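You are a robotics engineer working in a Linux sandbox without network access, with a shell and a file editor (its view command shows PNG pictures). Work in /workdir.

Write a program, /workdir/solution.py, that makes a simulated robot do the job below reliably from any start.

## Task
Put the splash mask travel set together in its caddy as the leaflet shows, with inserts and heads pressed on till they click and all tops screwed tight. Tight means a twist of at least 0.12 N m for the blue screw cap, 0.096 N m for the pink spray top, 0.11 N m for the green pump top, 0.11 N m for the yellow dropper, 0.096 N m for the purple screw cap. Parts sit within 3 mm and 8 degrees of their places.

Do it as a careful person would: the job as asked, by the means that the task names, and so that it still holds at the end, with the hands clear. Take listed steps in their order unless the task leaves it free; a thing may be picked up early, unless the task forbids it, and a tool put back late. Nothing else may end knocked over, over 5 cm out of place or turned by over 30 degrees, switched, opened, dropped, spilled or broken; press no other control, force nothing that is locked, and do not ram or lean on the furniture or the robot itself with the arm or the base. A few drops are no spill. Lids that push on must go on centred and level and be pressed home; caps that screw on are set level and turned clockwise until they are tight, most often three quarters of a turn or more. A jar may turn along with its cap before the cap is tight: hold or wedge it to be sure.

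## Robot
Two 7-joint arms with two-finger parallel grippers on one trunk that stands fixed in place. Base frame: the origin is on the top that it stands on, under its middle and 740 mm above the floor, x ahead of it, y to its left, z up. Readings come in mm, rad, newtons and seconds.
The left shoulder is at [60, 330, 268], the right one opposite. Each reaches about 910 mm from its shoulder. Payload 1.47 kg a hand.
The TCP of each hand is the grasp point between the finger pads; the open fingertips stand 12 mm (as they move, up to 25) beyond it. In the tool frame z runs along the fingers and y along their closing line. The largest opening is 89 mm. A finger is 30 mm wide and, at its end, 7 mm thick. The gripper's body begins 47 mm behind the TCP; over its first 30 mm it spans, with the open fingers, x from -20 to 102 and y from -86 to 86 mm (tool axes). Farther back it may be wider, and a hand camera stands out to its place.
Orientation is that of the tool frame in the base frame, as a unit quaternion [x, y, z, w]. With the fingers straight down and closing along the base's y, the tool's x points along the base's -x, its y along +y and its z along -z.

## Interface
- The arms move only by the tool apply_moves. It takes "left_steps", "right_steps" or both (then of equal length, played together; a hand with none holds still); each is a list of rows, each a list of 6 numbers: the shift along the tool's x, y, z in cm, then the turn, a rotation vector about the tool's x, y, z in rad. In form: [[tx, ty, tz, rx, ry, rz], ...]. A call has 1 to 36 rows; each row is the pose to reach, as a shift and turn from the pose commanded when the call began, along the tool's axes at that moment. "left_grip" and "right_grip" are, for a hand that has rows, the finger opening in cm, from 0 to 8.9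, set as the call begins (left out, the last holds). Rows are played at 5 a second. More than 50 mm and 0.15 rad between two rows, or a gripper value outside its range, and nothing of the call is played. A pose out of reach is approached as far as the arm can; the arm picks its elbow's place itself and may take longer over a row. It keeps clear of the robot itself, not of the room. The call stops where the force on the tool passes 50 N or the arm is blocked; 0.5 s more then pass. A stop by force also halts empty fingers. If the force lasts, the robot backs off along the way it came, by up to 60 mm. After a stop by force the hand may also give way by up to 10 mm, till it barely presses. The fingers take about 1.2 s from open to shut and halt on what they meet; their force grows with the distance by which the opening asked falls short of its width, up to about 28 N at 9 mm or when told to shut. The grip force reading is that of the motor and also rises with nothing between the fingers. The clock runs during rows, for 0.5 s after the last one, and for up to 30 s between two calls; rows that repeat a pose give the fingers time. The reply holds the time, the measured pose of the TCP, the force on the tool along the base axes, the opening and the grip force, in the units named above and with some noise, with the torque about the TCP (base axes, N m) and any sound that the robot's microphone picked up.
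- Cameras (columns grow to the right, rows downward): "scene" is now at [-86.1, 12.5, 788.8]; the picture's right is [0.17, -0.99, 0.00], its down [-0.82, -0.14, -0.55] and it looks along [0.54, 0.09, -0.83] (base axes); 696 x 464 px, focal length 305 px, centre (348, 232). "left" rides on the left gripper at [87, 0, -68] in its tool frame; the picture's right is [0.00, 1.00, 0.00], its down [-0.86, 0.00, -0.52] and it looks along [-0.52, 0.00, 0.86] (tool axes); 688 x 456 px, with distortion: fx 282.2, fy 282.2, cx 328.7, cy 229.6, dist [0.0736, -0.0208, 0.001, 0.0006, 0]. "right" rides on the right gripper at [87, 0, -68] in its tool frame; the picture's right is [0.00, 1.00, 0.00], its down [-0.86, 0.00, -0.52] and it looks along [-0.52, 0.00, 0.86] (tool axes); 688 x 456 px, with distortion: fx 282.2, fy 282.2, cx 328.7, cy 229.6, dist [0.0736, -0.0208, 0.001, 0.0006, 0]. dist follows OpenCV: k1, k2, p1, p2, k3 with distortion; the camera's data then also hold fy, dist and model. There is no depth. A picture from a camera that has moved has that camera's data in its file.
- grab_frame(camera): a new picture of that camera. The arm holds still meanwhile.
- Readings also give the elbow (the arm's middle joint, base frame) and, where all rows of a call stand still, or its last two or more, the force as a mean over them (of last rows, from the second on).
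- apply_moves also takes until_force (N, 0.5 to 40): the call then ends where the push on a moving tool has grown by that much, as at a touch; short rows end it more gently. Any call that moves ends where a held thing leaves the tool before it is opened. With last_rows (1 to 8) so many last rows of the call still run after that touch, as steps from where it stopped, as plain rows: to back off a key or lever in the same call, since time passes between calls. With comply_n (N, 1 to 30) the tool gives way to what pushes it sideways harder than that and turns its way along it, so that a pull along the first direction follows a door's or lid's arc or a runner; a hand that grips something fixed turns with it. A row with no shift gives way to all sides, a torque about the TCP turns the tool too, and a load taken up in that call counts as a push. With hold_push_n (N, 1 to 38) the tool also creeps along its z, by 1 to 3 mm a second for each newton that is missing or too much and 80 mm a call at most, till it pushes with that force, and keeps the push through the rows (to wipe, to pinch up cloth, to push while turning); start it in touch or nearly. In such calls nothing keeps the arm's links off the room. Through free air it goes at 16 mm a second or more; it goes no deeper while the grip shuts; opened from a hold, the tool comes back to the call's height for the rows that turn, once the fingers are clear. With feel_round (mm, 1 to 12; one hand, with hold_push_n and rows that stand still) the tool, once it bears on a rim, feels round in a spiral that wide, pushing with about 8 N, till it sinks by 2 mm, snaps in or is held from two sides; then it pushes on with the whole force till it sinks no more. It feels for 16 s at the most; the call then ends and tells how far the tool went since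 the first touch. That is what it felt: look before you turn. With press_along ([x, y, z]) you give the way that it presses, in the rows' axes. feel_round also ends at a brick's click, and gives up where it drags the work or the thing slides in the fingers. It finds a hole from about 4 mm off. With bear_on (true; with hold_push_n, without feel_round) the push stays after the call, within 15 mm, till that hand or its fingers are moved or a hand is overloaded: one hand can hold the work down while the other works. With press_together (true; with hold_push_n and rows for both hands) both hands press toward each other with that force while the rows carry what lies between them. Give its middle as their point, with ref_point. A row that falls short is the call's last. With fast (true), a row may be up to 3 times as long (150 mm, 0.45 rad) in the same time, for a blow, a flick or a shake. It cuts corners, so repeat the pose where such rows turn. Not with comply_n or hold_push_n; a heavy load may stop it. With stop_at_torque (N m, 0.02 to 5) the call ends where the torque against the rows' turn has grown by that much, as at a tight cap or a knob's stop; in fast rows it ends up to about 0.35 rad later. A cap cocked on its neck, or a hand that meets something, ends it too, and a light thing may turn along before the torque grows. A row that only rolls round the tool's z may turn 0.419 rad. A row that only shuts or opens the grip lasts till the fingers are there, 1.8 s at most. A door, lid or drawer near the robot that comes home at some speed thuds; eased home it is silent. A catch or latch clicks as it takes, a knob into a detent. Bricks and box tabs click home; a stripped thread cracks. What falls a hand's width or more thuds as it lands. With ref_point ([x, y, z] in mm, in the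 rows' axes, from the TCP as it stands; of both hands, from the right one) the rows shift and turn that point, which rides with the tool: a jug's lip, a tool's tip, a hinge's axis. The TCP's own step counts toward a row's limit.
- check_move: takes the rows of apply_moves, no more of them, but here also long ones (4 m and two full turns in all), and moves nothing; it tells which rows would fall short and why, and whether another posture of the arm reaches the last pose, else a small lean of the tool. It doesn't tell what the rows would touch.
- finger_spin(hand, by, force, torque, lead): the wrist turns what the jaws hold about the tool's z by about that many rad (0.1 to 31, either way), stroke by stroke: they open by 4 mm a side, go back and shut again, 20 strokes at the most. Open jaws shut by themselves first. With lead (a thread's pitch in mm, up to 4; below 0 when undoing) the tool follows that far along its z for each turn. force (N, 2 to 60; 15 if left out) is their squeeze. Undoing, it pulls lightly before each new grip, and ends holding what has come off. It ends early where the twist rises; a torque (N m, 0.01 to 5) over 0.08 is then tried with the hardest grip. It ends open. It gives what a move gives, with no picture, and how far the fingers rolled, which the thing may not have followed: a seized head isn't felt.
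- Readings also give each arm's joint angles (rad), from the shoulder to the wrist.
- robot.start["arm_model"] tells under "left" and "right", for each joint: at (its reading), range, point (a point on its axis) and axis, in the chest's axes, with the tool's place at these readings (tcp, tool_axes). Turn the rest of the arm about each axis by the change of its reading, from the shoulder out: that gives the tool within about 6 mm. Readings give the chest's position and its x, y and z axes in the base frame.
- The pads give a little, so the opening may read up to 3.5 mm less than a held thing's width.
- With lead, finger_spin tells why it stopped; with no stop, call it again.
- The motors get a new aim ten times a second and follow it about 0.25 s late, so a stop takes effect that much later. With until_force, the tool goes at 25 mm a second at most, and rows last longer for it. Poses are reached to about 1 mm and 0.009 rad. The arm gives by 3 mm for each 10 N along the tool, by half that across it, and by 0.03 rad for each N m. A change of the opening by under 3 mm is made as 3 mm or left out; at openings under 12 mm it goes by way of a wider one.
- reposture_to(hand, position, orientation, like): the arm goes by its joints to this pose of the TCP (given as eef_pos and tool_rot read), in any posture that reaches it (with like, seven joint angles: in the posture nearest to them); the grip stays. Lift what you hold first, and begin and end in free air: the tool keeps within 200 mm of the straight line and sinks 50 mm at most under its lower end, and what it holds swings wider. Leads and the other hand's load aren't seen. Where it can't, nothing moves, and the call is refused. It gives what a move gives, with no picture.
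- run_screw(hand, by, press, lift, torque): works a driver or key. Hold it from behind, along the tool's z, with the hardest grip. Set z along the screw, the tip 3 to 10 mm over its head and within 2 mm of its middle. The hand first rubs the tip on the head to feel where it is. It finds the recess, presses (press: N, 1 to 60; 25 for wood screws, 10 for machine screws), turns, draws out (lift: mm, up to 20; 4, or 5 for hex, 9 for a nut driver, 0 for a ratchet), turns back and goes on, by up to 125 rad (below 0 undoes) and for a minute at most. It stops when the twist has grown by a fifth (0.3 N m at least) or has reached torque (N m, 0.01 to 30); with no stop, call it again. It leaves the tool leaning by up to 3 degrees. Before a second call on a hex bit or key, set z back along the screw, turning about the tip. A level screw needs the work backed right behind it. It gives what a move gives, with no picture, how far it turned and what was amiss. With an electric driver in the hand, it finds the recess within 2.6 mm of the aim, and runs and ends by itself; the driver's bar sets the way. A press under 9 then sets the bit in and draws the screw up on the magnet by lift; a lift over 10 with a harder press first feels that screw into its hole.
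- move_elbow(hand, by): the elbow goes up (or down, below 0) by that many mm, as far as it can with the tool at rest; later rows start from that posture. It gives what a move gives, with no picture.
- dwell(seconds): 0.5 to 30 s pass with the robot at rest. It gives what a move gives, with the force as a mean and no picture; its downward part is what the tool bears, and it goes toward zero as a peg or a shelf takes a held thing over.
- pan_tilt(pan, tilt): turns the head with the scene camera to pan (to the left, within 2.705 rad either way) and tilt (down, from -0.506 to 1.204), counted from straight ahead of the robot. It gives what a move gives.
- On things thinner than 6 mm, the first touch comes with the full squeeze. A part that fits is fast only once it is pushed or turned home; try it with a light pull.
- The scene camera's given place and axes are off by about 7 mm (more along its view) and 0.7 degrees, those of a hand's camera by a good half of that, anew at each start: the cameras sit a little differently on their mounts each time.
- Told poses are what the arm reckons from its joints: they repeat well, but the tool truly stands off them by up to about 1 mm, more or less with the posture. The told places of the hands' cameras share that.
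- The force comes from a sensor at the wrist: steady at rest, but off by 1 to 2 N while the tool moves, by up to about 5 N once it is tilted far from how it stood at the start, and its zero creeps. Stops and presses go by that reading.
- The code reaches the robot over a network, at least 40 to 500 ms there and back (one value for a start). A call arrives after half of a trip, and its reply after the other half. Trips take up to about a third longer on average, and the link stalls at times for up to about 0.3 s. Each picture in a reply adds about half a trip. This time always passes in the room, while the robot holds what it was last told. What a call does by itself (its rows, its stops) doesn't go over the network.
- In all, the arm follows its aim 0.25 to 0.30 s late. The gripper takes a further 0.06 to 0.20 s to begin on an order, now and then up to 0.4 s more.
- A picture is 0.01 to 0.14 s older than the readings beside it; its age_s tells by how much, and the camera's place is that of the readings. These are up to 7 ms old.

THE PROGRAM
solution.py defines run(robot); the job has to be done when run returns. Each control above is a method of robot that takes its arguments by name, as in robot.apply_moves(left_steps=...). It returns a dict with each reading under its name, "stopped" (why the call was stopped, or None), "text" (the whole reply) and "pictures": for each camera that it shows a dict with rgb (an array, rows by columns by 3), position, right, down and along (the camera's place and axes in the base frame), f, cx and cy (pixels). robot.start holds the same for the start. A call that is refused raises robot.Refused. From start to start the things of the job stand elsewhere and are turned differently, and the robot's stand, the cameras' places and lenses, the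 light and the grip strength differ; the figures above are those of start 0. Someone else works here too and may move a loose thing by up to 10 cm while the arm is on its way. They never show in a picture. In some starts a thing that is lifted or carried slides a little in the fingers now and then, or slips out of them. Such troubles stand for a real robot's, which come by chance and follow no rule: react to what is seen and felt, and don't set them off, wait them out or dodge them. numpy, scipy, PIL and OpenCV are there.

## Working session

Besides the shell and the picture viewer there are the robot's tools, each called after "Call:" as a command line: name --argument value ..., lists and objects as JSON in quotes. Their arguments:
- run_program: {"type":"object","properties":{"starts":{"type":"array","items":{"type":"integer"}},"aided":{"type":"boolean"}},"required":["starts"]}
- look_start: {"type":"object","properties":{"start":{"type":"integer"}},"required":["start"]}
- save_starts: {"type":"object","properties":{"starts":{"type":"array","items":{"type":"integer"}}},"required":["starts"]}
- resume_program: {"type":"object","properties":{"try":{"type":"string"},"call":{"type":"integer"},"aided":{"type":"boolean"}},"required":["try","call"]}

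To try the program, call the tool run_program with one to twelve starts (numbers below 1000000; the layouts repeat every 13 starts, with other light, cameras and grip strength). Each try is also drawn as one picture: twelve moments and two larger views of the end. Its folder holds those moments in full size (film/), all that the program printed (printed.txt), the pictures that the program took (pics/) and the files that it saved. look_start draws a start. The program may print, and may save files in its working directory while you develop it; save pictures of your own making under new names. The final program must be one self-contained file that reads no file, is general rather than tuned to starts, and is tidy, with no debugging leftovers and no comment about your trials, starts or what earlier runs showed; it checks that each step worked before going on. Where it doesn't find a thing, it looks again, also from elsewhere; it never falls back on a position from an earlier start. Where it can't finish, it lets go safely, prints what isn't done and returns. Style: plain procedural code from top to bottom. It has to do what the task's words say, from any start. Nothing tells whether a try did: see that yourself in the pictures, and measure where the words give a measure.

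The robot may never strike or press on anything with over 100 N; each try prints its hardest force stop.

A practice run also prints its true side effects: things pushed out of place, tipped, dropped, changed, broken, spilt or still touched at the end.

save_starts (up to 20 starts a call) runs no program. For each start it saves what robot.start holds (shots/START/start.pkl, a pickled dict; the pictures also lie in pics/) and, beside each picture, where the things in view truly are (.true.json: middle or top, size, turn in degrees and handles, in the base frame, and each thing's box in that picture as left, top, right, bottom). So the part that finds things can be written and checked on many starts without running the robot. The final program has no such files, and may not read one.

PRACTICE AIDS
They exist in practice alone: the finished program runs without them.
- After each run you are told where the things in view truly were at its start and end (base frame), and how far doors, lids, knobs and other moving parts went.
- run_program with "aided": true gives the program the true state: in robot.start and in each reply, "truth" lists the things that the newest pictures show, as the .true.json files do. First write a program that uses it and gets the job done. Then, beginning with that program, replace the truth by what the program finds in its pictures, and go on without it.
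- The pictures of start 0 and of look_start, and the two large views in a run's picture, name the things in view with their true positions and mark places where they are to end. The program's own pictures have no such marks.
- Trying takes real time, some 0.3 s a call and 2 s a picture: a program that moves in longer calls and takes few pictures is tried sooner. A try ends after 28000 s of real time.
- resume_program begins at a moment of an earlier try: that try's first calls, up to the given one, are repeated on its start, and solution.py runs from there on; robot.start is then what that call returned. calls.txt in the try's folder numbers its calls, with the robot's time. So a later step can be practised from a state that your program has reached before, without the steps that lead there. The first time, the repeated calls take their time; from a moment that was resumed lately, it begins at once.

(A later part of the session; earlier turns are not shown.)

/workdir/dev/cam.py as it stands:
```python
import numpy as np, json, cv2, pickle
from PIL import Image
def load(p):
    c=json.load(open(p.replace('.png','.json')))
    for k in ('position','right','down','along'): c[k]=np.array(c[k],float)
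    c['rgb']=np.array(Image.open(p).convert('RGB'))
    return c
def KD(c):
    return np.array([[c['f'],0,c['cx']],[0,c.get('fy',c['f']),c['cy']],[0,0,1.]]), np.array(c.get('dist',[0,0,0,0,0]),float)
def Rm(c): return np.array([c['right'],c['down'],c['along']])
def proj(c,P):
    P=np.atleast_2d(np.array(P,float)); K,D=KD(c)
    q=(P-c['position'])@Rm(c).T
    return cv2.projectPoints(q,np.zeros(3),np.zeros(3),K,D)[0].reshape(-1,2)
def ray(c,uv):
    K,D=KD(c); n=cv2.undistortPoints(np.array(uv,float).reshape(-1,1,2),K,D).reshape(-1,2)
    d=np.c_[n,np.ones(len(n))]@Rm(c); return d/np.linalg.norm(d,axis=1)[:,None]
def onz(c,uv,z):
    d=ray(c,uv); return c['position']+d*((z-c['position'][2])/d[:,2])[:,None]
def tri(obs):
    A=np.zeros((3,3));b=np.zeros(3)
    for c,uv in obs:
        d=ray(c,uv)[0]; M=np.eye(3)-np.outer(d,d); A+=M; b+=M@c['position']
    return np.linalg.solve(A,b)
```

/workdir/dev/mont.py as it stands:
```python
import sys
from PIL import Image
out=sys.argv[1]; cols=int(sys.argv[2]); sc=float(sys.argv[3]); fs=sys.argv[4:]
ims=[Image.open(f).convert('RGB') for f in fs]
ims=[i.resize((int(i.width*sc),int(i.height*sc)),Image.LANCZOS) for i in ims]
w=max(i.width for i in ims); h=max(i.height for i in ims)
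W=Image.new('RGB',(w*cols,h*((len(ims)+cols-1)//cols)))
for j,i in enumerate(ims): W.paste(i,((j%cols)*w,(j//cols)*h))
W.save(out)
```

View /workdir/dev/a.png

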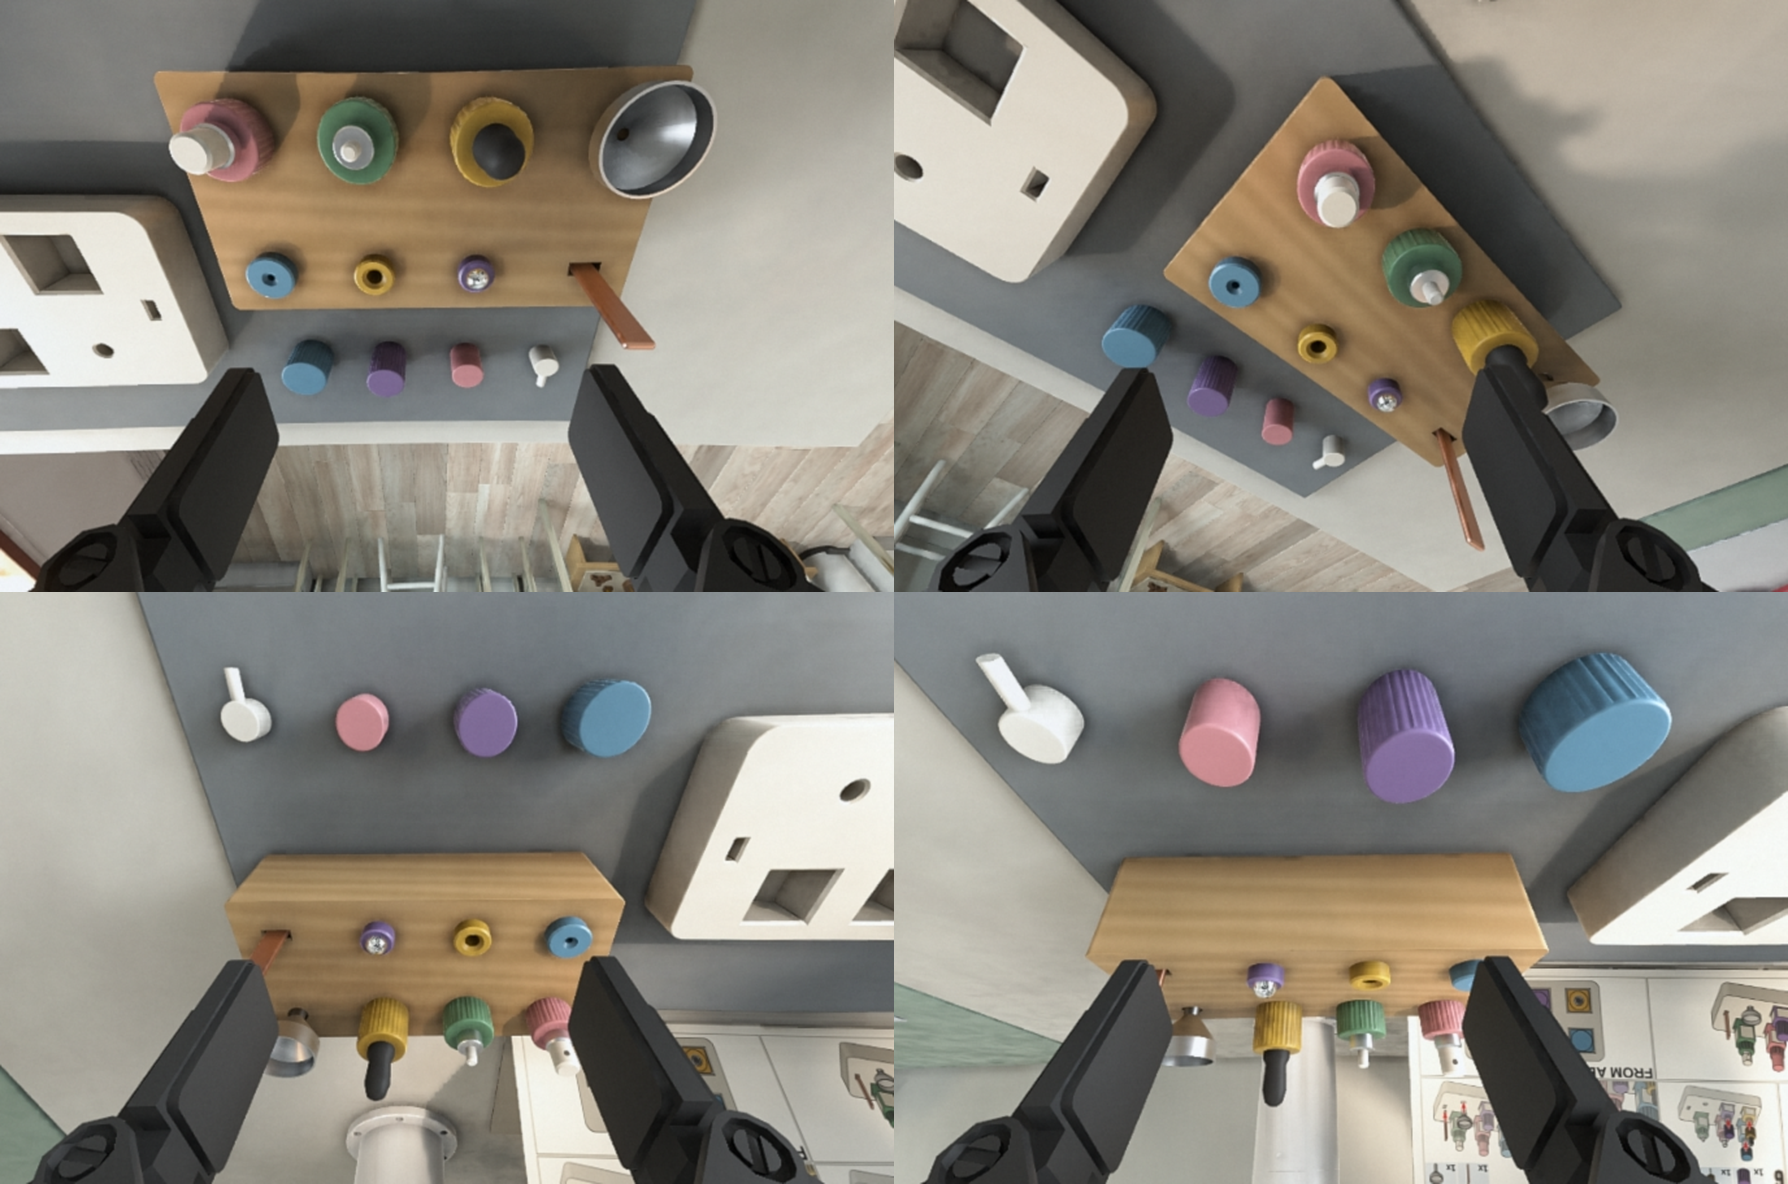

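```bash
cd /workdir; P=runs/005_start0/pics; python3 dev/mont.py dev/a.png 2 1.3 $P/026_left.png $P/028_left.png $P/030_left.png $P/036_left.png
```

```text
(no output)
```

View /workdir/dev/a.png

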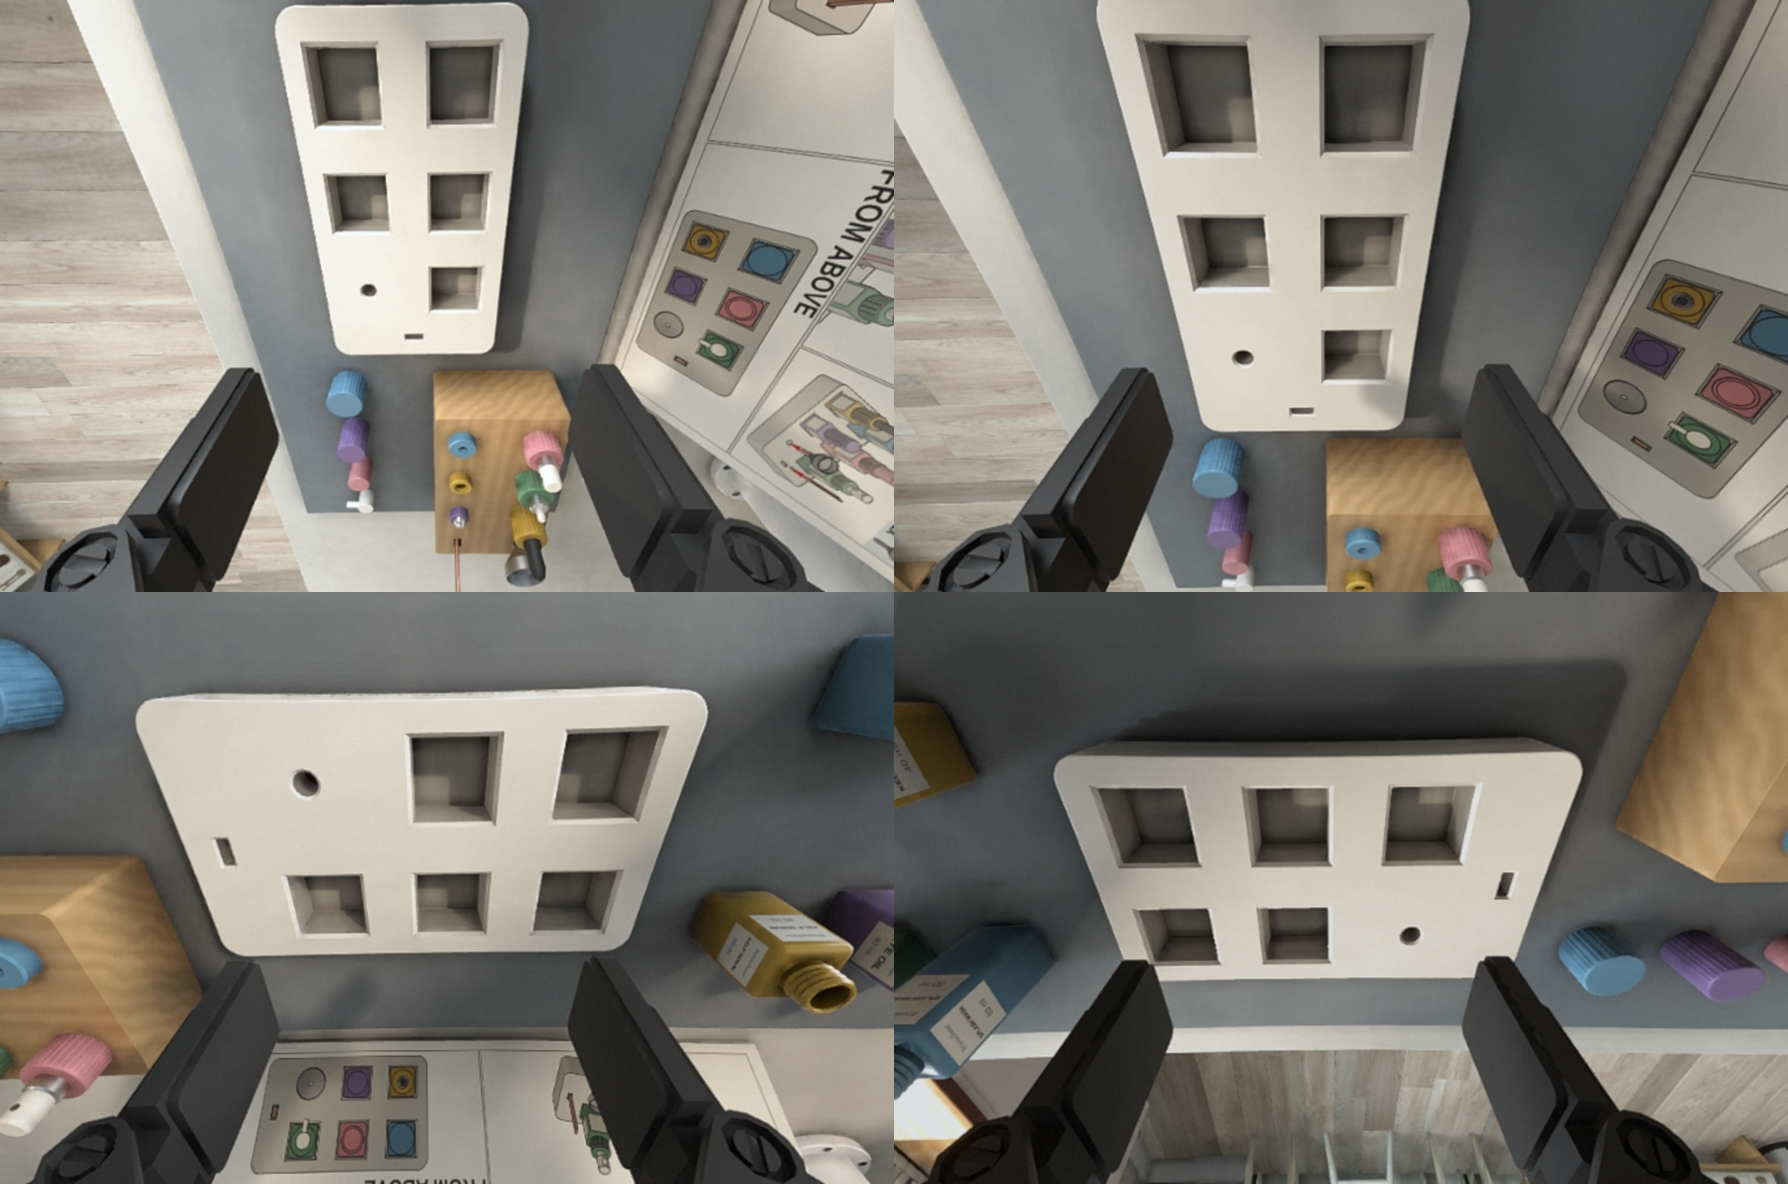

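```bash
cd /workdir; cat > dev/ba.py <<'EOF'
import sys,glob; sys.path.insert(0,'dev')
from cam import *
from scipy.optimize import least_squares
from scipy.spatial.transform import Rotation as Rot
np.set_printoptions(precision=2,suppress=True,linewidth=160)
def corr(c,x):
    c=dict(c); R=Rm(c); u,s,vt=np.linalg.svd(R); R=u@vt
    c['position']=c['position']+x[:3]@R
    R=Rot.from_rotvec(x[3:6]/100).as_matrix()@R
    c['right'],c['down'],c['along']=R
    return c
def calib(fs):
    C=[load(f) for f in fs]
    sift=cv2.SIFT_create(contrastThreshold=0.015)
    F=[sift.detectAndCompute(cv2.cvtColor(c['rgb'],cv2.COLOR_RGB2GRAY),None) for c in C]
    M=[]
    for i in range(len(C)):
        for j in range(i):
            if np.linalg.norm(C[i]['position']-C[j]['position'])<30: continue
            ms=[m for m,n in cv2.BFMatcher().knnMatch(F[i][1],F[j][1],k=2) if m.distance<0.75*n.distance]
            if not ms: continue
            a=np.array([F[i][0][m.queryIdx].pt for m in ms]); b=np.array([F[j][0][m.trainIdx].pt for m in ms])
            ok=np.linalg.norm(a-b,axis=1)>4
            if ok.sum(): M.append((i,j,a[ok],b[ok]))
    def res(x):
        o=[]; D=[corr(c,x) for c in C]
        for i,j,a,b in M:
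            da,db=ray(D[i],a),ray(D[j],b); t=D[j]['position']-D[i]['position']; t/=np.linalg.norm(t)
            o.append(282*np.sum(np.cross(da,db)*t,1)/np.sqrt(np.sum(np.cross(t,da)**2,1)+np.sum(np.cross(t,db)**2,1)))
        return np.concatenate(o+[x*0.05])
    x=np.zeros(6)
    for s in (3,1,0.4): x=least_squares(res,x,loss='cauchy',f_scale=s).x
    r=res(x); print(x,len(r),np.sum(abs(r)<1),np.median(abs(r[abs(r)<2])))
    return x
if __name__=='__main__':
    x=calib(sorted(glob.glob(sys.argv[1]))); np.save('dev/x.npy',x)
EOF
python3 dev/ba.py 'runs/005_start0/pics/*_left.png'
cat > dev/ortho.py <<'EOF'
from ba import *
def ortho(c,o,ex,ey,w,h,s):
    u,v=np.meshgrid((np.arange(int(w*s))+.5)/s,(np.arange(int(h*s))+.5)/s)
    P=np.array(o,float)+u[...,None]*np.array(ex,float)+v[...,None]*np.array(ey,float)
    uv=proj(c,P.reshape(-1,3)).reshape(*u.shape,2).astype(np.float32)
    return cv2.remap(c['rgb'],uv[...,0],uv[...,1],cv2.INTER_CUBIC)
EOF
python3 -c "
import sys; sys.path.insert(0,'dev')
from ortho import *
x=np.load('dev/x.npy')
C=[corr(load(f'runs/005_start0/pics/{n}_left.png'),x) for n in ('026','028','030','036')]
def p(k,u,v): return (C[k],((u-894*(k%2))/1.3,(v-592*(k//2))/1.3))
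print(tri([p(0,369,290),p(1,1243,357),p(2,304,783),p(3,1410,936)]))
print(tri([p(0,414,336),p(1,1302,411),p(2,226,852),p(3,1505,885)]))
print(tri([p(0,301,42),p(1,1136,34),p(2,669,726)]))
"
```

```text
[ 2.13  1.88  3.6   0.43  0.28 -1.11] 7658 1552 0.24543744187838232
[474.79  90.71  38.81]
[443.49 132.67  38.89]
[493.53 -52.5   39.86]
```

```bash
cd /workdir; cat > dev/t1.py <<'EOF'
from ortho import *
x=np.load('dev/x.npy')
C=[corr(load(f'runs/005_start0/pics/{n}_left.png'),x) for n in ('028','030','036','033')]
ims=[]
for c in C:
    im=np.ascontiguousarray(ortho(c,[380,-70,38],[0,1,0],[1,0,0],230,130,4))
    for y in range(-70,160,10):
        cv2.line(im,((y+70)*4,0),((y+70)*4,8),(255,0,0),1)
        if y%20==0: cv2.putText(im,str(y),((y+70)*4-10,20),0,0.4,(255,255,0))
    for X in range(380,510,10):
        cv2.line(im,(0,(X-380)*4),(8,(X-380)*4),(255,0,0),1)
    for px,py in ((413,-33),(413,29),(413,91),(475,-33),(475,29)):
        a=lambda X,Y:(int((Y+70)*4),int((X-380)*4))
        for s in (-1,1):
            for t in (-1,1): cv2.circle(im,a(px+19*s,py+19*t),2,(255,0,0),-1)
    ims.append(im)
Image.fromarray(np.vstack([np.hstack(ims[:2]),np.hstack(ims[2:])])).save('dev/a.png')
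EOF
python3 dev/t1.py
```

```text
(no output)
```

View /workdir/dev/a.png

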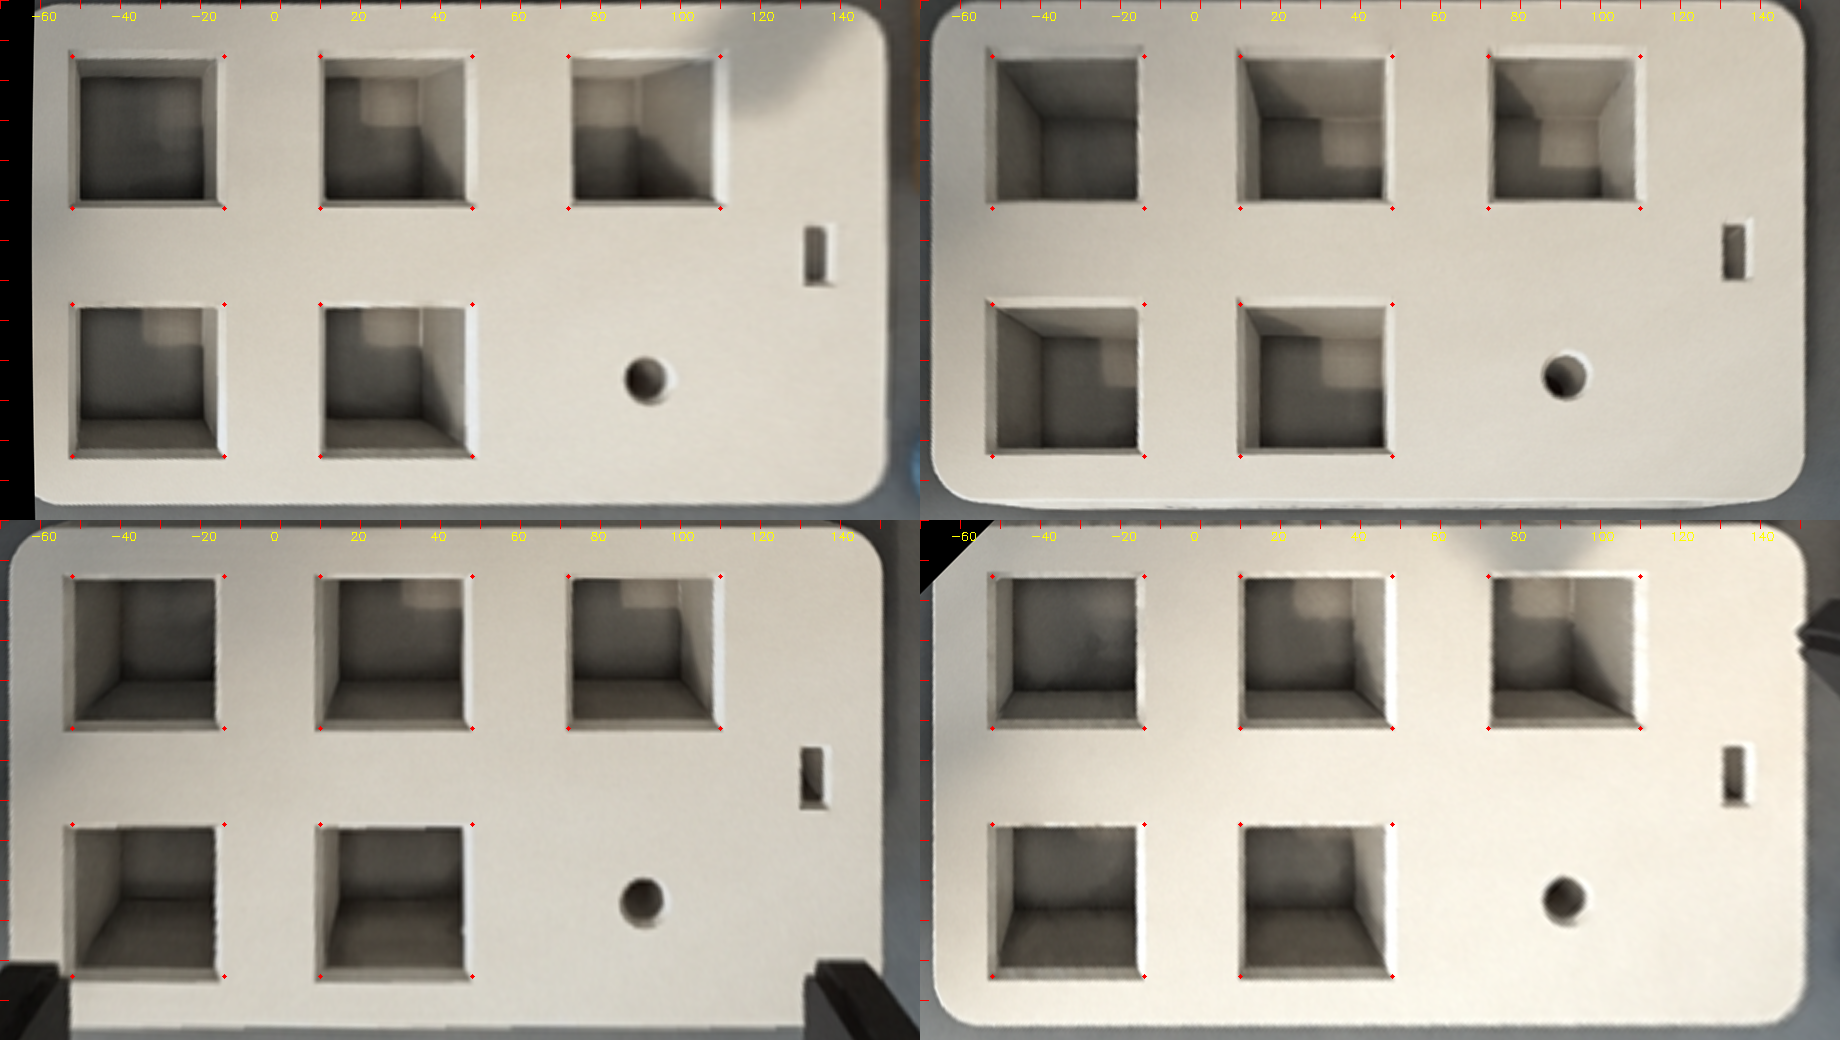

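```bash
cd /workdir; cat > dev/base.py <<'EOF'
import numpy as np, os, sys
from scipy.spatial.transform import Rotation as Rot
np.set_printoptions(precision=2,suppress=True,linewidth=160)
S={}
SG={'left':1,'right':-1}
def down(yaw=0.0, pitch=0.0):
    return Rot.from_euler('z',yaw,degrees=True)*Rot.from_quat([0,1,0,0])*Rot.from_euler('y',-pitch,degrees=True)
def pose(h):
    r=S['r']; return np.array(r[h+'_eef_pos'],float), Rot.from_quat(r[h+'_tool_rot'])
def extra(r):
    return [l for l in r['text'].split('\n') if not l.startswith(('time','left_','right_','chest','head','truth')) and 'joints allow' not in l]
def rep(r,h,tag=''):
    print(tag,r['time'],h[0],r[h+'_eef_pos'],'F',r[h+'_force'],'T',r[h+'_torque'],'op',r[h+'_opening'],'gf',r[h+'_grip_force'],extra(r) or '')
def rows_to(h,p,R,step=40,ang=0.13,n=None):
    p0,R0=pose(h)
    d=R0.inv().apply(np.array(p,float)-p0); w=(R0.inv()*R).as_rotvec()
    n=n or int(max(1,np.ceil(np.linalg.norm(d)/step),np.ceil(np.linalg.norm(w)/ang)))
    return [list(d*(i+1)/n/10)+list(w*(i+1)/n) for i in range(n)]
def rows(h,rw,grip=None,tag='',**kw):
    a={h+'_steps':[[float(x) for x in r] for r in rw]}
    if grip is not None: a[h+'_grip']=grip/10
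    S['r']=S['robot'].apply_moves(**a,**kw)
    if tag: rep(S['r'],h,tag)
    return S['r']
def go(h,p,R=None,grip=None,step=40,hold=0,tag='',**kw):
    R=R if R is not None else pose(h)[1]
    rw=rows_to(h,p,R,step); rw+= [rw[-1]]*hold
    r=rows(h,rw,grip,tag,**kw)
    if not tag and extra(r): rep(r,h,'!!')
    return r
def fine(h,p,R=None,tag='',**kw):
    go(h,p,R,hold=1,**kw); return go(h,p,R,tag=tag)
def grip(h,w,tag=''):
    return rows(h,[[0]*6],w,tag)
def call(name,**kw):
    r=getattr(S['robot'],name)(**kw)
    if 'left_eef_pos' in r: S['r']=r
    return r
def init(robot):
    S['robot']=robot; S['r']=robot.start
def settle(h,p,yaw,pitch=0):
    az=-SG[h]*np.arctan2(p[1]-330*SG[h],p[0]-60)
    like=[az,-0.2,0,2.1,0,1.2,az-np.pi+SG[h]*np.radians(yaw)]
    r=call('reposture_to',hand=h,position=list(map(float,p)),orientation=[float(v) for v in down(yaw,pitch).as_quat()],like=[float(v) for v in like])
    rep(r,h,'repost'); print(r[h+'_joint angles'],r[h+'_elbow'])
def shot(h,names=()):
    r=call('grab_frame',camera=h)
    for t in r.get('truth',[]):
        if any(n in t['name'] for n in names): print('   ',t['name'],t['centre'],t['yaw'],t['tilt'],t['foot_top_z'])
    return r
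EOF
cat > dev/e3.py <<'EOF'
def run(robot):
    init(robot)
    settle('left',[430,330,260],90)
    settle('right',[450,-250,260],-180)
    h='right'; R=down(-180)
    for name,p,H,q in (('green',(503,-220),86,(412,91)),('pink',(383,-280),86,(412,29)),('blue',(503,-150),92,(412,-33)),('purple',(383,-210),66,(474,29)),('yellow',(383,-140),66,(474,-33))):
        z=8+H-14-22+24.5
        go(h,[*p,190],R,grip=50); shot(h)
        fine(h,[*p,8+H+35],R)
        go(h,[*p,z],R,step=20,hold=1,tag='at '+name)
        grip(h,0,'grip')
        go(h,[*p,z+105],R,tag='lift'); shot(h)
        go(h,[*q,z+105],R)
        fine(h,[*q,z+36],R,tag='over'); shot(h,[name+' travel'])
        go(h,[*q,z-3],R,step=8,until_force=8,tag='down')
        grip(h,44,'open')
        go(h,[*q,190],R); shot(h,[name+' travel'])
    print(S['r'][h+'_joint angles'],S['r'][h+'_elbow'])
EOF
cat dev/base.py dev/e3.py > solution.py
```

```text
(no output)
```

Call:
run_program --starts '[0]' --aided true

```text
start 0: the program ran to its end; ended at 99 s after 82 calls; force stops 0; side effects: none; picture: runs/006_start0/film.png
truly, at the start (base frame, mm): blue travel bottle middle [503.0, -150.0, 54.0], turned 90.0 degrees; pink travel bottle middle [383.0, -280.0, 51.0], turned 90.0 degrees; green travel bottle middle [503.0, -220.0, 51.0], turned 90.0 degrees; yellow travel bottle middle [383.0, -140.0, 41.0], turned 90.0 degrees; purple travel bottle middle [383.0, -210.0, 41.0], turned 90.0 degrees; small funnel middle [341.0, 382.0, 69.0], turned 90.0 degrees; cream spatula middle [407.0, 382.0, 84.0], turned 90.0 degrees; blue flow reducer middle [405.0, 222.0, 64.0], turned 90.0 degrees; yellow dropper wiper middle [405.0, 274.0, 64.0], turned 90.0 degrees; purple ball insert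 middle [405.0, 326.0, 67.0], turned 90.0 degrees; blue screw cap middle [508.0, 210.0, 22.0], turned 90.0 degrees; pink spray top middle [341.0, 222.0, 60.0], turned 90.0 degrees; green pump top middle [341.0, 274.0, 58.0], turned 90.0 degrees; yellow dropper middle [341.0, 326.0, 73.0], turned 90.0 degrees; purple screw cap middle [508.0, 270.0, 25.0], turned 90.0 degrees; pink spray hood middle [508.0, 330.0, 21.0], turned 90.0 degrees
truly, at the end (base frame, mm): blue travel bottle middle [412.0, -35.0, 62.0], turned 90.0 degrees; pink travel bottle middle [412.0, 27.0, 59.0], turned 90.0 degrees; green travel bottle middle [412.0, 89.0, 59.0], turned 90.0 degrees; yellow travel bottle middle [474.0, -35.0, 49.0], turned 90.0 degrees; purple travel bottle middle [474.0, 27.0, 49.0], turned 89.0 degrees; small funnel middle [341.0, 382.0, 69.0], turned 90.0 degrees; cream spatula middle [407.0, 382.0, 84.0], turned 90.0 degrees; blue flow reducer middle [405.0, 222.0, 64.0], turned 90.0 degrees; yellow dropper wiper middle [405.0, 274.0, 64.0], turned 90.0 degrees; purple ball insert middle [405.0, 326.0, 67.0], turned 90.0 degrees; blue screw cap middle [508.0, 210.0, 22.0], turned 90.0 degrees; pink spray top middle [341.0, 222.0, 60.0], turned 90.0 degrees; green pump top middle [341.0, 274.0, 58.0], turned 90.0 degrees; yellow dropper middle [341.0, 326.0, 73.0], turned 90.0 degrees; purple screw cap middle [508.0, 270.0, 25.0], turned 90.0 degrees; pink spray hood middle [508.0, 330.0, 21.0], turned 90.0 degrees
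] F [-0.1, -0.1, 0.4] T [0.03, -0.02, 0.01] op 34.0 gf 28.1 
lift 52.4 r [503.1, -150.0, 193.0] F [-0.4, -0.3, 0.3] T [0.05, -0.06, 0.02] op 34.0 gf 27.6 
over 56.3 r [412.4, -33.0, 124.9] F [-0.3, 0.2, 0.0] T [-0.02, -0.04, 0.01] op 34.0 gf 28.0 
    blue travel bottle [413.0, -33.0, 90.0] 90.0 1 [44.0, 136.0]
down 58.0 r [412.3, -33.9, 117.7] F [-1.0, -0.8, 1.0] T [-0.02, 0.01, 0.02] op 34.0 gf 27.7 ["stopped in row 2 (right hand): the force on the tool changed by as much as was asked; the commanded pose now lies on the row's line, as far along as the tool got"]
open 59.1 r [412.1, -32.9, 117.6] F [-0.3, 0.0, 0.6] T [0.0, -0.05, 0.01] op 44.0 gf 0.0 
    blue travel bottle [412.0, -35.0, 62.0] 90.0 0 [16.0, 108.0]
at purple 66.3 r [383.2, -209.9, 61.8] F [-0.4, -0.2, 0.3] T [0.02, -0.06, 0.0] op 50.0 gf 0.1 
grip 67.9 r [383.1, -209.9, 62.0] F [-0.5, -0.4, 0.7] T [0.03, -0.04, 0.0] op 34.0 gf 28.0 
lift 69.2 r [382.4, -209.8, 167.4] F [0.0, -0.2, 0.2] T [0.04, 0.01, 0.01] op 34.0 gf 27.4 
over 73.8 r [474.2, 29.0, 98.9] F [-0.1, 0.1, 0.1] T [0.0, -0.01, 0.01] op 34.0 gf 28.2 
    purple travel bottle [474.0, 29.0, 78.0] 90.0 0 [45.0, 111.0]
down 75.7 r [474.5, 28.9, 91.3] F [-0.1, -0.3, 0.8] T [-0.05, -0.08, 0.01] op 34.0 gf 27.8 ["stopped in row 3 (right hand): the force on the tool changed by as much as was asked; the commanded pose now lies on the row's line, as far along as the tool got"]
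open 77.0 r [474.5, 28.9, 91.2] F [-0.2, 0.3, 0.5] T [-0.04, -0.03, 0.02] op 44.0 gf 0.0 
    purple travel bottle [474.0, 27.0, 49.0] 89.0 0 [16.0, 82.0]
at yellow 87.0 r [382.9, -139.7, 62.1] F [-0.3, 0.1, 0.4] T [-0.02, -0.05, 0.02] op 50.0 gf 0.0 
grip 88.5 r [382.8, -139.7, 62.1] F [-0.3, -0.1, 0.6] T [-0.03, -0.03, 0.02] op 34.0 gf 27.6 
lift 89.8 r [383.1, -139.9, 167.2] F [-0.2, -0.2, 0.2] T [0.03, -0.04, 0.01] op 34.0 gf 27.4 
over 93.9 r [474.2, -32.6, 99.0] F [0.4, -0.2, -0.1] T [0.03, 0.05, 0.02] op 34.0 gf 28.1 
    yellow travel bottle [474.0, -33.0, 78.0] 90.0 1 [45.0, 111.0]
down 95.6 r [475.0, -33.4, 91.7] F [-0.5, -1.0, 0.7] T [-0.02, 0.03, 0.04] op 34.0 gf 28.1 ["stopped in row 3 (right hand): the force on the tool changed by as much as was asked; the commanded pose now lies on the row's line, as far along as the tool got"]
open 97.0 r [474.2, -33.0, 91.7] F [-0.4, 0.0, 0.2] T [0.0, -0.06, 0.01] op 44.0 gf 0.0 
    yellow travel bottle [474.0, -35.0, 49.0] 90.0 0 [16.0, 82.0]
[0.339, 0.176, 0.3, 1.948, -0.059, 1.028, 0.667] [150.0, -281.9, 548.0]
```

```bash
cd /workdir; cat >> dev/base.py <<'EOF'
def tip(w): return np.sqrt(55**2-(w/2-9)**2)-29.9
def turnto(h,p,yaw0,yaw1):
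    n=int(np.ceil(abs(yaw1-yaw0)/120)) or 1
    p0=pose(h)[0]
    for i in range(1,n+1): go(h,p0+(np.array(p)-p0)*i/n,down(yaw0+(yaw1-yaw0)*i/n))
EOF
cat > dev/e4.py <<'EOF'
def run(robot):
    init(robot)
    settle('right',[480,-230,260],-270,30)
    go('right',[480,-130,230],down(-270,59),tag='obs')
    h='left'
    turnto(h,[430,330,240],90,270); R=down(270)
    for name,p,w,zt,zc in (('reducer',(405,222),23,65.5,64),('wiper',(405,274),20,65.5,64),('ball',(405,326),18,65.5,66),
        ('pink spray top',(341,222),28,67,60),('green pump top',(341,274),30,67,58),('yellow dropper',(341,326),29,72,70),('funnel',(341,382),38,85,70)):
        z=zt+tip(w)
        go(h,[*p,230],R,grip=w+10)
        fine(h,[*p,z+25],R)
        go(h,[*p,z],R,step=10,hold=1)
        grip(h,0,'grip '+name)
        go(h,[*p,240],R,tag='lift')
        go(h,[480,-60,240],R)
        fine(h,[480,-60,190+z-zc],R,tag='show'); shot('right',[name]); shot('left')
        go(h,[480,-60,240],R)
        go(h,[*p,240],R)
        fine(h,[*p,z+(66-2*zc+ (72 if w<24 else 100) +3 if 0 else 0)+ (12 if w<24 else 52)],R)
        go(h,[*p,z],R,step=8,until_force=8,tag='down')
        grip(h,w+10)
        go(h,[*p,230],R)
EOF
cat dev/base.py dev/e4.py > solution.py
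```

```text
(no output)
```

Call:
resume_program --try "runs/006_start0" --call 82 --aided true

```text
start 0: the program ran to its end; ended at 287 s after 130 calls; force stops 0; side effects: travel set leaflet is still touched; picture: runs/007_start0/film.png
truly, at the start (base frame, mm): blue travel bottle middle [503.0, -150.0, 54.0], turned 90.0 degrees; pink travel bottle middle [383.0, -280.0, 51.0], turned 90.0 degrees; green travel bottle middle [503.0, -220.0, 51.0], turned 90.0 degrees; yellow travel bottle middle [383.0, -140.0, 41.0], turned 90.0 degrees; purple travel bottle middle [383.0, -210.0, 41.0], turned 90.0 degrees; small funnel middle [341.0, 382.0, 69.0], turned 90.0 degrees; cream spatula middle [407.0, 382.0, 84.0], turned 90.0 degrees; blue flow reducer middle [405.0, 222.0, 64.0], turned 90.0 degrees; yellow dropper wiper middle [405.0, 274.0, 64.0], turned 90.0 degrees; purple ball insert middle [405.0, 326.0, 67.0], turned 90.0 degrees; blue screw cap middle [508.0, 210.0, 22.0], turned 90.0 degrees; pink spray top middle [341.0, 222.0, 60.0], turned 90.0 degrees; green pump top middle [341.0, 274.0, 58.0], turned 90.0 degrees; yellow dropper middle [341.0, 326.0, 73.0], turned 90.0 degrees; purple screw cap middle [508.0, 270.0, 25.0], turned 90.0 degrees; pink spray hood middle [508.0, 330.0, 21.0], turned 90.0 degrees
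truly, at the end (base frame, mm): blue travel bottle middle [412.0, -35.0, 62.0], turned 90.0 degrees; pink travel bottle middle [412.0, 27.0, 59.0], turned 90.0 degrees; green travel bottle middle [412.0, 89.0, 59.0], turned 90.0 degrees; yellow travel bottle middle [474.0, -35.0, 49.0], turned 90.0 degrees; purple travel bottle middle [474.0, 27.0, 49.0], turned 89.0 degrees; small funnel middle [341.0, 382.0, 69.0], turned 90.0 degrees; cream spatula middle [407.0, 382.0, 84.0], turned 90.0 degrees; blue flow reducer middle [405.0, 222.0, 64.0], turned 90.0 degrees; yellow dropper wiper middle [406.0, 274.0, 64.0], turned 89.0 degrees; purple ball insert middle [405.0, 326.0, 67.0], turned 90.0 degrees; blue screw cap middle [508.0, 210.0, 22.0], turned 90.0 degrees; pink spray top middle [341.0, 222.0, 60.0], turned 90.0 degrees; green pump top middle [341.0, 274.0, 58.0], turned 90.0 degrees; yellow dropper middle [341.0, 326.0, 73.0], turned 89.0 degrees; purple screw cap middle [508.0, 270.0, 25.0], turned 90.0 degrees; pink spray hood middle [508.0, 330.0, 21.0], turned 90.0 degrees
5.9, 239.4] F [-0.1, 0.1, 0.3] T [0.0, -0.01, 0.01] op 18.1 gf 28.0 
show 169.9 l [480.0, -59.4, 214.7] F [0.0, 0.3, 0.2] T [-0.02, -0.01, 0.01] op 18.1 gf 28.4 
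    purple ball insert [479.0, -59.0, 191.0] 90.0 1 [180.0, 202.0]
down 179.9 l [404.6, 325.8, 91.0] F [0.0, -0.1, 0.7] T [0.05, -0.03, 0.01] op 18.1 gf 27.8 ["stopped in row 2 (left hand): the force on the tool changed by as much as was asked; the commanded pose now lies on the row's line, as far along as the tool got"]
grip pink spray top 189.3 l [340.4, 221.8, 91.5] F [-0.1, 0.0, 0.1] T [0.01, -0.02, 0.01] op 28.0 gf 28.2 
lift 191.0 l [341.9, 221.7, 240.1] F [-0.3, 0.1, 0.0] T [-0.02, -0.04, 0.0] op 28.0 gf 27.9 
show 195.5 l [479.7, -60.0, 222.3] F [-0.3, -0.4, -0.1] T [0.07, -0.05, 0.0] op 28.0 gf 27.3 
    pink spray top [479.0, -60.0, 190.0] 90.0 0 [147.0, 234.0]
down 204.8 l [340.8, 221.7, 91.8] F [-0.3, -0.1, 0.2] T [0.01, -0.07, 0.01] op 28.0 gf 27.4 
grip green pump top 214.1 l [340.8, 273.9, 91.8] F [-0.3, -0.1, 0.2] T [0.02, -0.06, 0.0] op 30.0 gf 28.4 
lift 216.4 l [341.2, 273.8, 239.7] F [-0.4, 0.1, 0.2] T [-0.02, -0.05, 0.01] op 30.0 gf 28.2 
show 222.0 l [480.6, -59.9, 223.6] F [-0.4, 0.2, 0.0] T [-0.04, -0.06, 0.01] op 30.0 gf 28.3 
    green pump top [480.0, -60.0, 190.0] 90.0 1 [148.0, 232.0]
down 232.1 l [340.5, 273.9, 91.8] F [-0.7, 0.6, 2.0] T [0.01, -0.03, 0.01] op 30.0 gf 28.1 
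grip yellow dropper 241.5 l [340.6, 325.5, 96.2] F [0.0, 0.0, 0.3] T [-0.01, -0.01, 0.0] op 28.8 gf 28.0 
lift 243.0 l [340.8, 326.3, 240.0] F [-0.3, -0.1, -0.2] T [0.02, -0.04, 0.0] op 28.8 gf 28.2 
show 249.6 l [479.5, -60.2, 216.7] F [-0.1, 0.7, 0.2] T [-0.1, -0.02, 0.01] op 28.8 gf 27.7 
    yellow dropper wiper [406.0, 274.0, 64.0] 89.0 0 [56.0, 72.0]
    yellow dropper [479.0, -60.0, 194.0] 90.0 0 [149.0, 239.0]
down 259.1 l [340.8, 325.6, 96.7] F [-0.7, -0.2, 0.1] T [0.03, -0.1, 0.01] op 28.8 gf 27.8 
grip funnel 268.3 l [340.7, 381.7, 109.8] F [-0.5, 0.6, 0.2] T [-0.1, -0.05, 0.01] op 37.9 gf 27.8 
lift 270.0 l [341.3, 382.0, 239.6] F [-0.4, 0.1, -0.4] T [-0.03, -0.06, 0.0] op 37.9 gf 27.9 
show 275.3 l [480.5, -60.1, 230.0] F [0.2, 0.1, 0.2] T [0.0, 0.01, 0.0] op 37.9 gf 27.4 
    small funnel [480.0, -60.0, 189.0] 90.0 0 [164.0, 214.0]
down 284.4 l [341.9, 382.1, 127.6] F [-0.3, 0.2, 0.2] T [-0.02, -0.06, 0.0] op 37.9 gf 27.6 ["stopped in row 6 (left hand): the force on the tool changed by as much as was asked; the commanded pose now lies on the row's line, as far along as the tool got"]
```

View /workdir/runs/007_start0/film.png

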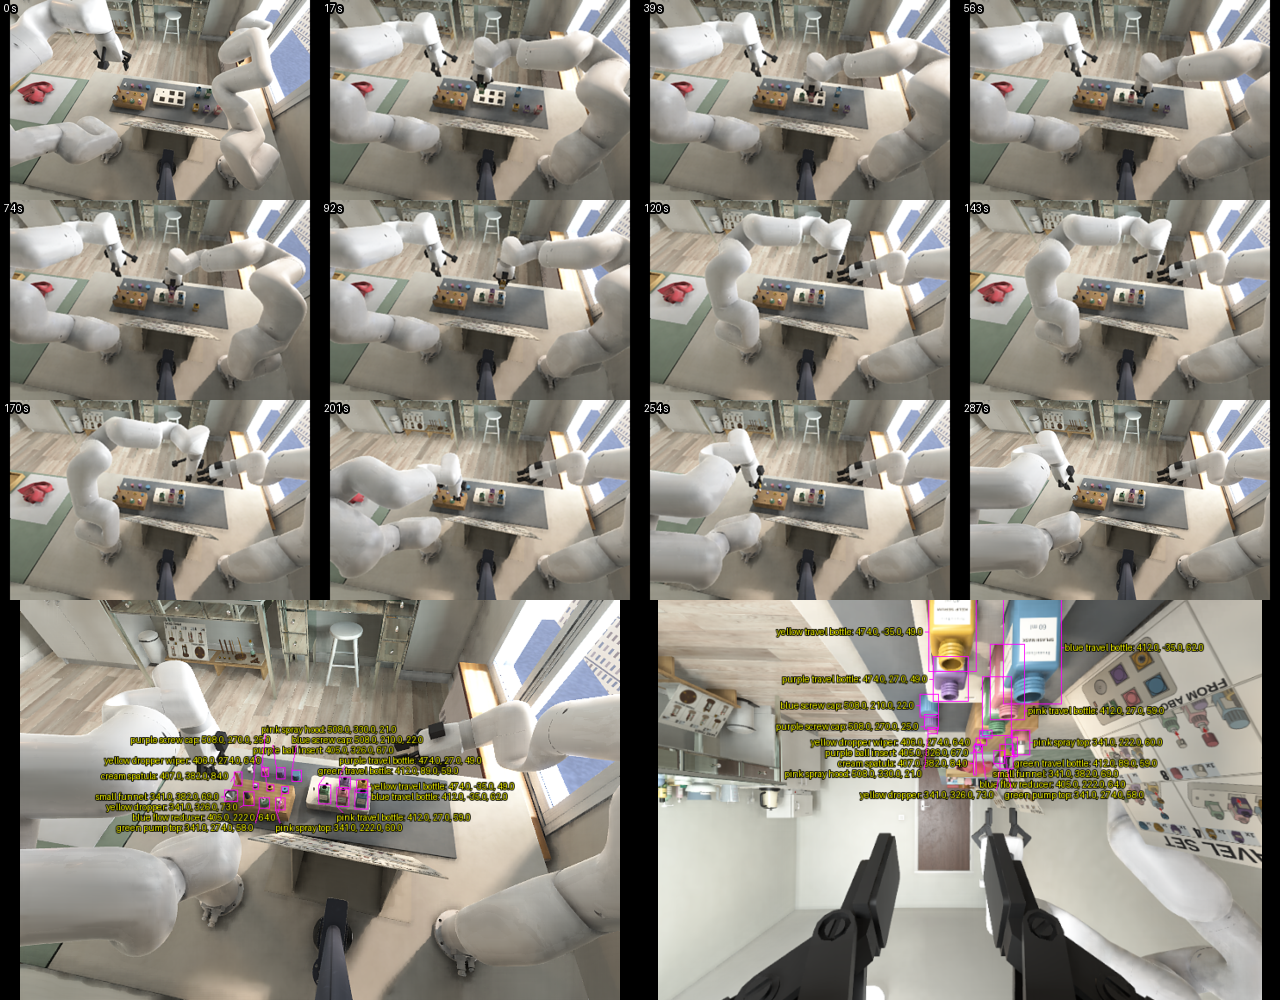

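```bash
cd /workdir; head -c 2500 runs/007_start0/printed.txt; ls runs/007_start0/pics/*.png | xargs -n1 basename | tr '\n' ' '
```

```text
repost 100.2 r [479.8, -229.8, 260.3] F [-0.5, 1.2, -1.3] T [-0.06, -0.07, -0.01] op 44.0 gf 0.0 
[0.452, -0.182, -0.44, 2.199, 0.496, 1.145, 1.374] [63.9, -352.9, 565.1]
obs 101.8 r [480.1, -130.5, 229.3] F [-0.2, 2.0, -2.2] T [0.14, -0.04, 0.03] op 44.0 gf 0.0 
grip reducer 115.8 l [405.0, 221.9, 90.5] F [-0.3, 0.0, 0.1] T [-0.02, -0.05, 0.0] op 23.2 gf 27.8 
lift 117.3 l [404.0, 222.9, 239.7] F [-0.5, 0.3, -0.2] T [-0.04, -0.09, 0.01] op 23.2 gf 28.1 
show 121.9 l [479.9, -59.7, 216.9] F [-0.3, 0.4, 0.0] T [-0.05, -0.05, 0.0] op 23.2 gf 27.7 
    blue flow reducer [479.0, -60.0, 191.0] 90.0 2 [183.0, 199.0]
down 129.4 l [405.4, 221.5, 90.4] F [-0.2, 0.0, 0.5] T [0.0, -0.05, 0.01] op 23.2 gf 27.6 
grip wiper 138.9 l [404.7, 273.5, 90.2] F [-0.5, 0.0, 0.0] T [0.01, -0.07, -0.01] op 20.0 gf 27.9 
lift 140.5 l [404.1, 274.9, 239.6] F [-0.1, 0.2, -0.1] T [-0.02, -0.02, 0.01] op 20.0 gf 28.4 
show 145.0 l [479.1, -61.3, 216.9] F [-0.4, 0.4, -0.1] T [-0.05, -0.07, -0.02] op 20.0 gf 27.6 
    yellow dropper wiper [479.0, -61.0, 191.0] 90.0 1 [183.0, 199.0]
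down 154.5 l [405.2, 274.2, 90.9] F [-0.6, -0.3, 0.2] T [0.04, -0.1, 0.01] op 20.0 gf 27.7 
grip ball 163.5 l [404.6, 325.9, 91.0] F [-0.3, 0.2, 0.0] T [-0.02, -0.04, 0.01] op 18.1 gf 27.3 
lift 165.0 l [404.9, 325.9, 239.4] F [-0.1, 0.1, 0.3] T [0.0, -0.01, 0.01] op 18.1 gf 28.0 
show 169.9 l [480.0, -59.4, 214.7] F [0.0, 0.3, 0.2] T [-0.02, -0.01, 0.01] op 18.1 gf 28.4 
    purple ball insert [479.0, -59.0, 191.0] 90.0 1 [180.0, 202.0]
down 179.9 l [404.6, 325.8, 91.0] F [0.0, -0.1, 0.7] T [0.05, -0.03, 0.01] op 18.1 gf 27.8 ["stopped in row 2 (left hand): the force on the tool changed by as much as was asked; the commanded pose now lies on the row's line, as far along as the tool got"]
grip pink spray top 189.3 l [340.4, 221.8, 91.5] F [-0.1, 0.0, 0.1] T [0.01, -0.02, 0.01] op 28.0 gf 28.2 
lift 191.0 l [341.9, 221.7, 240.1] F [-0.3, 0.1, 0.0] T [-0.02, -0.04, 0.0] op 28.0 gf 27.9 
show 195.5 l [479.7, -60.0, 222.3] F [-0.3, -0.4, -0.1] T [0.07, -0.05, 0.0] op 28.0 gf 27.3 
    pink spray top [479.0, -60.0, 190.0] 90.0 0 [147.0, 234.0]
down 204.8 l [340.8, 221.7, 91.8] F [-0.3, -0.1, 0.2] T [0.01, -0.07, 0.01] op 28.0 gf 27.4 
grip green pump top 214.1 l [340.8, 273.9, 91.8] F [-0.3, -0.1, 0.2] T [0.02, -0.06, 0.0] op 30.0 gf 28.4 
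lift 216.4 l [341.2, 273.8, 239.7] F [-0.4, 0.1, 0.2] T [-0.02, -0.05, 0.01] op 30.0 gf 28.2 
show 222.0 l [480.6, -59.9, 223.6] F [-0.4, 0.2, 0.0] T [-0.04, -0.06, 0.01] op 30.100_right.png 117_right.png 118_left.png 138_right.png 139_left.png 159_right.png 160_left.png 179_right.png 180_left.png 199_right.png 200_left.png 219_right.png 220_left.png 239_right.png 240_left.png 
```

```bash
cd /workdir; cat > dev/t2.py <<'EOF'
from ortho import *
ims=[];im2=[]
for n in (117,138,159,179,199,219,239):
    c=load(f'runs/007_start0/pics/{n}_right.png')
    im=np.ascontiguousarray(ortho(c,[455,-60,245],[1,0,0],[0,0,-1],50,110,5))
    for z in range(140,245,10):
        cv2.line(im,(0,(245-z)*5),(10,(245-z)*5),(255,0,0),1); cv2.putText(im,str(z),(12,(245-z)*5+4),0,0.4,(255,0,0))
    ims.append(im)
    c=load(f'runs/007_start0/pics/{n+1}_left.png')
    im2.append(cv2.resize(c['rgb'][150:400,255:405],(250,416),interpolation=cv2.INTER_CUBIC))
Image.fromarray(np.vstack([np.hstack(ims),np.hstack(im2)])).save('dev/a.png')
EOF
python3 dev/t2.py
```

```text
(no output)
```

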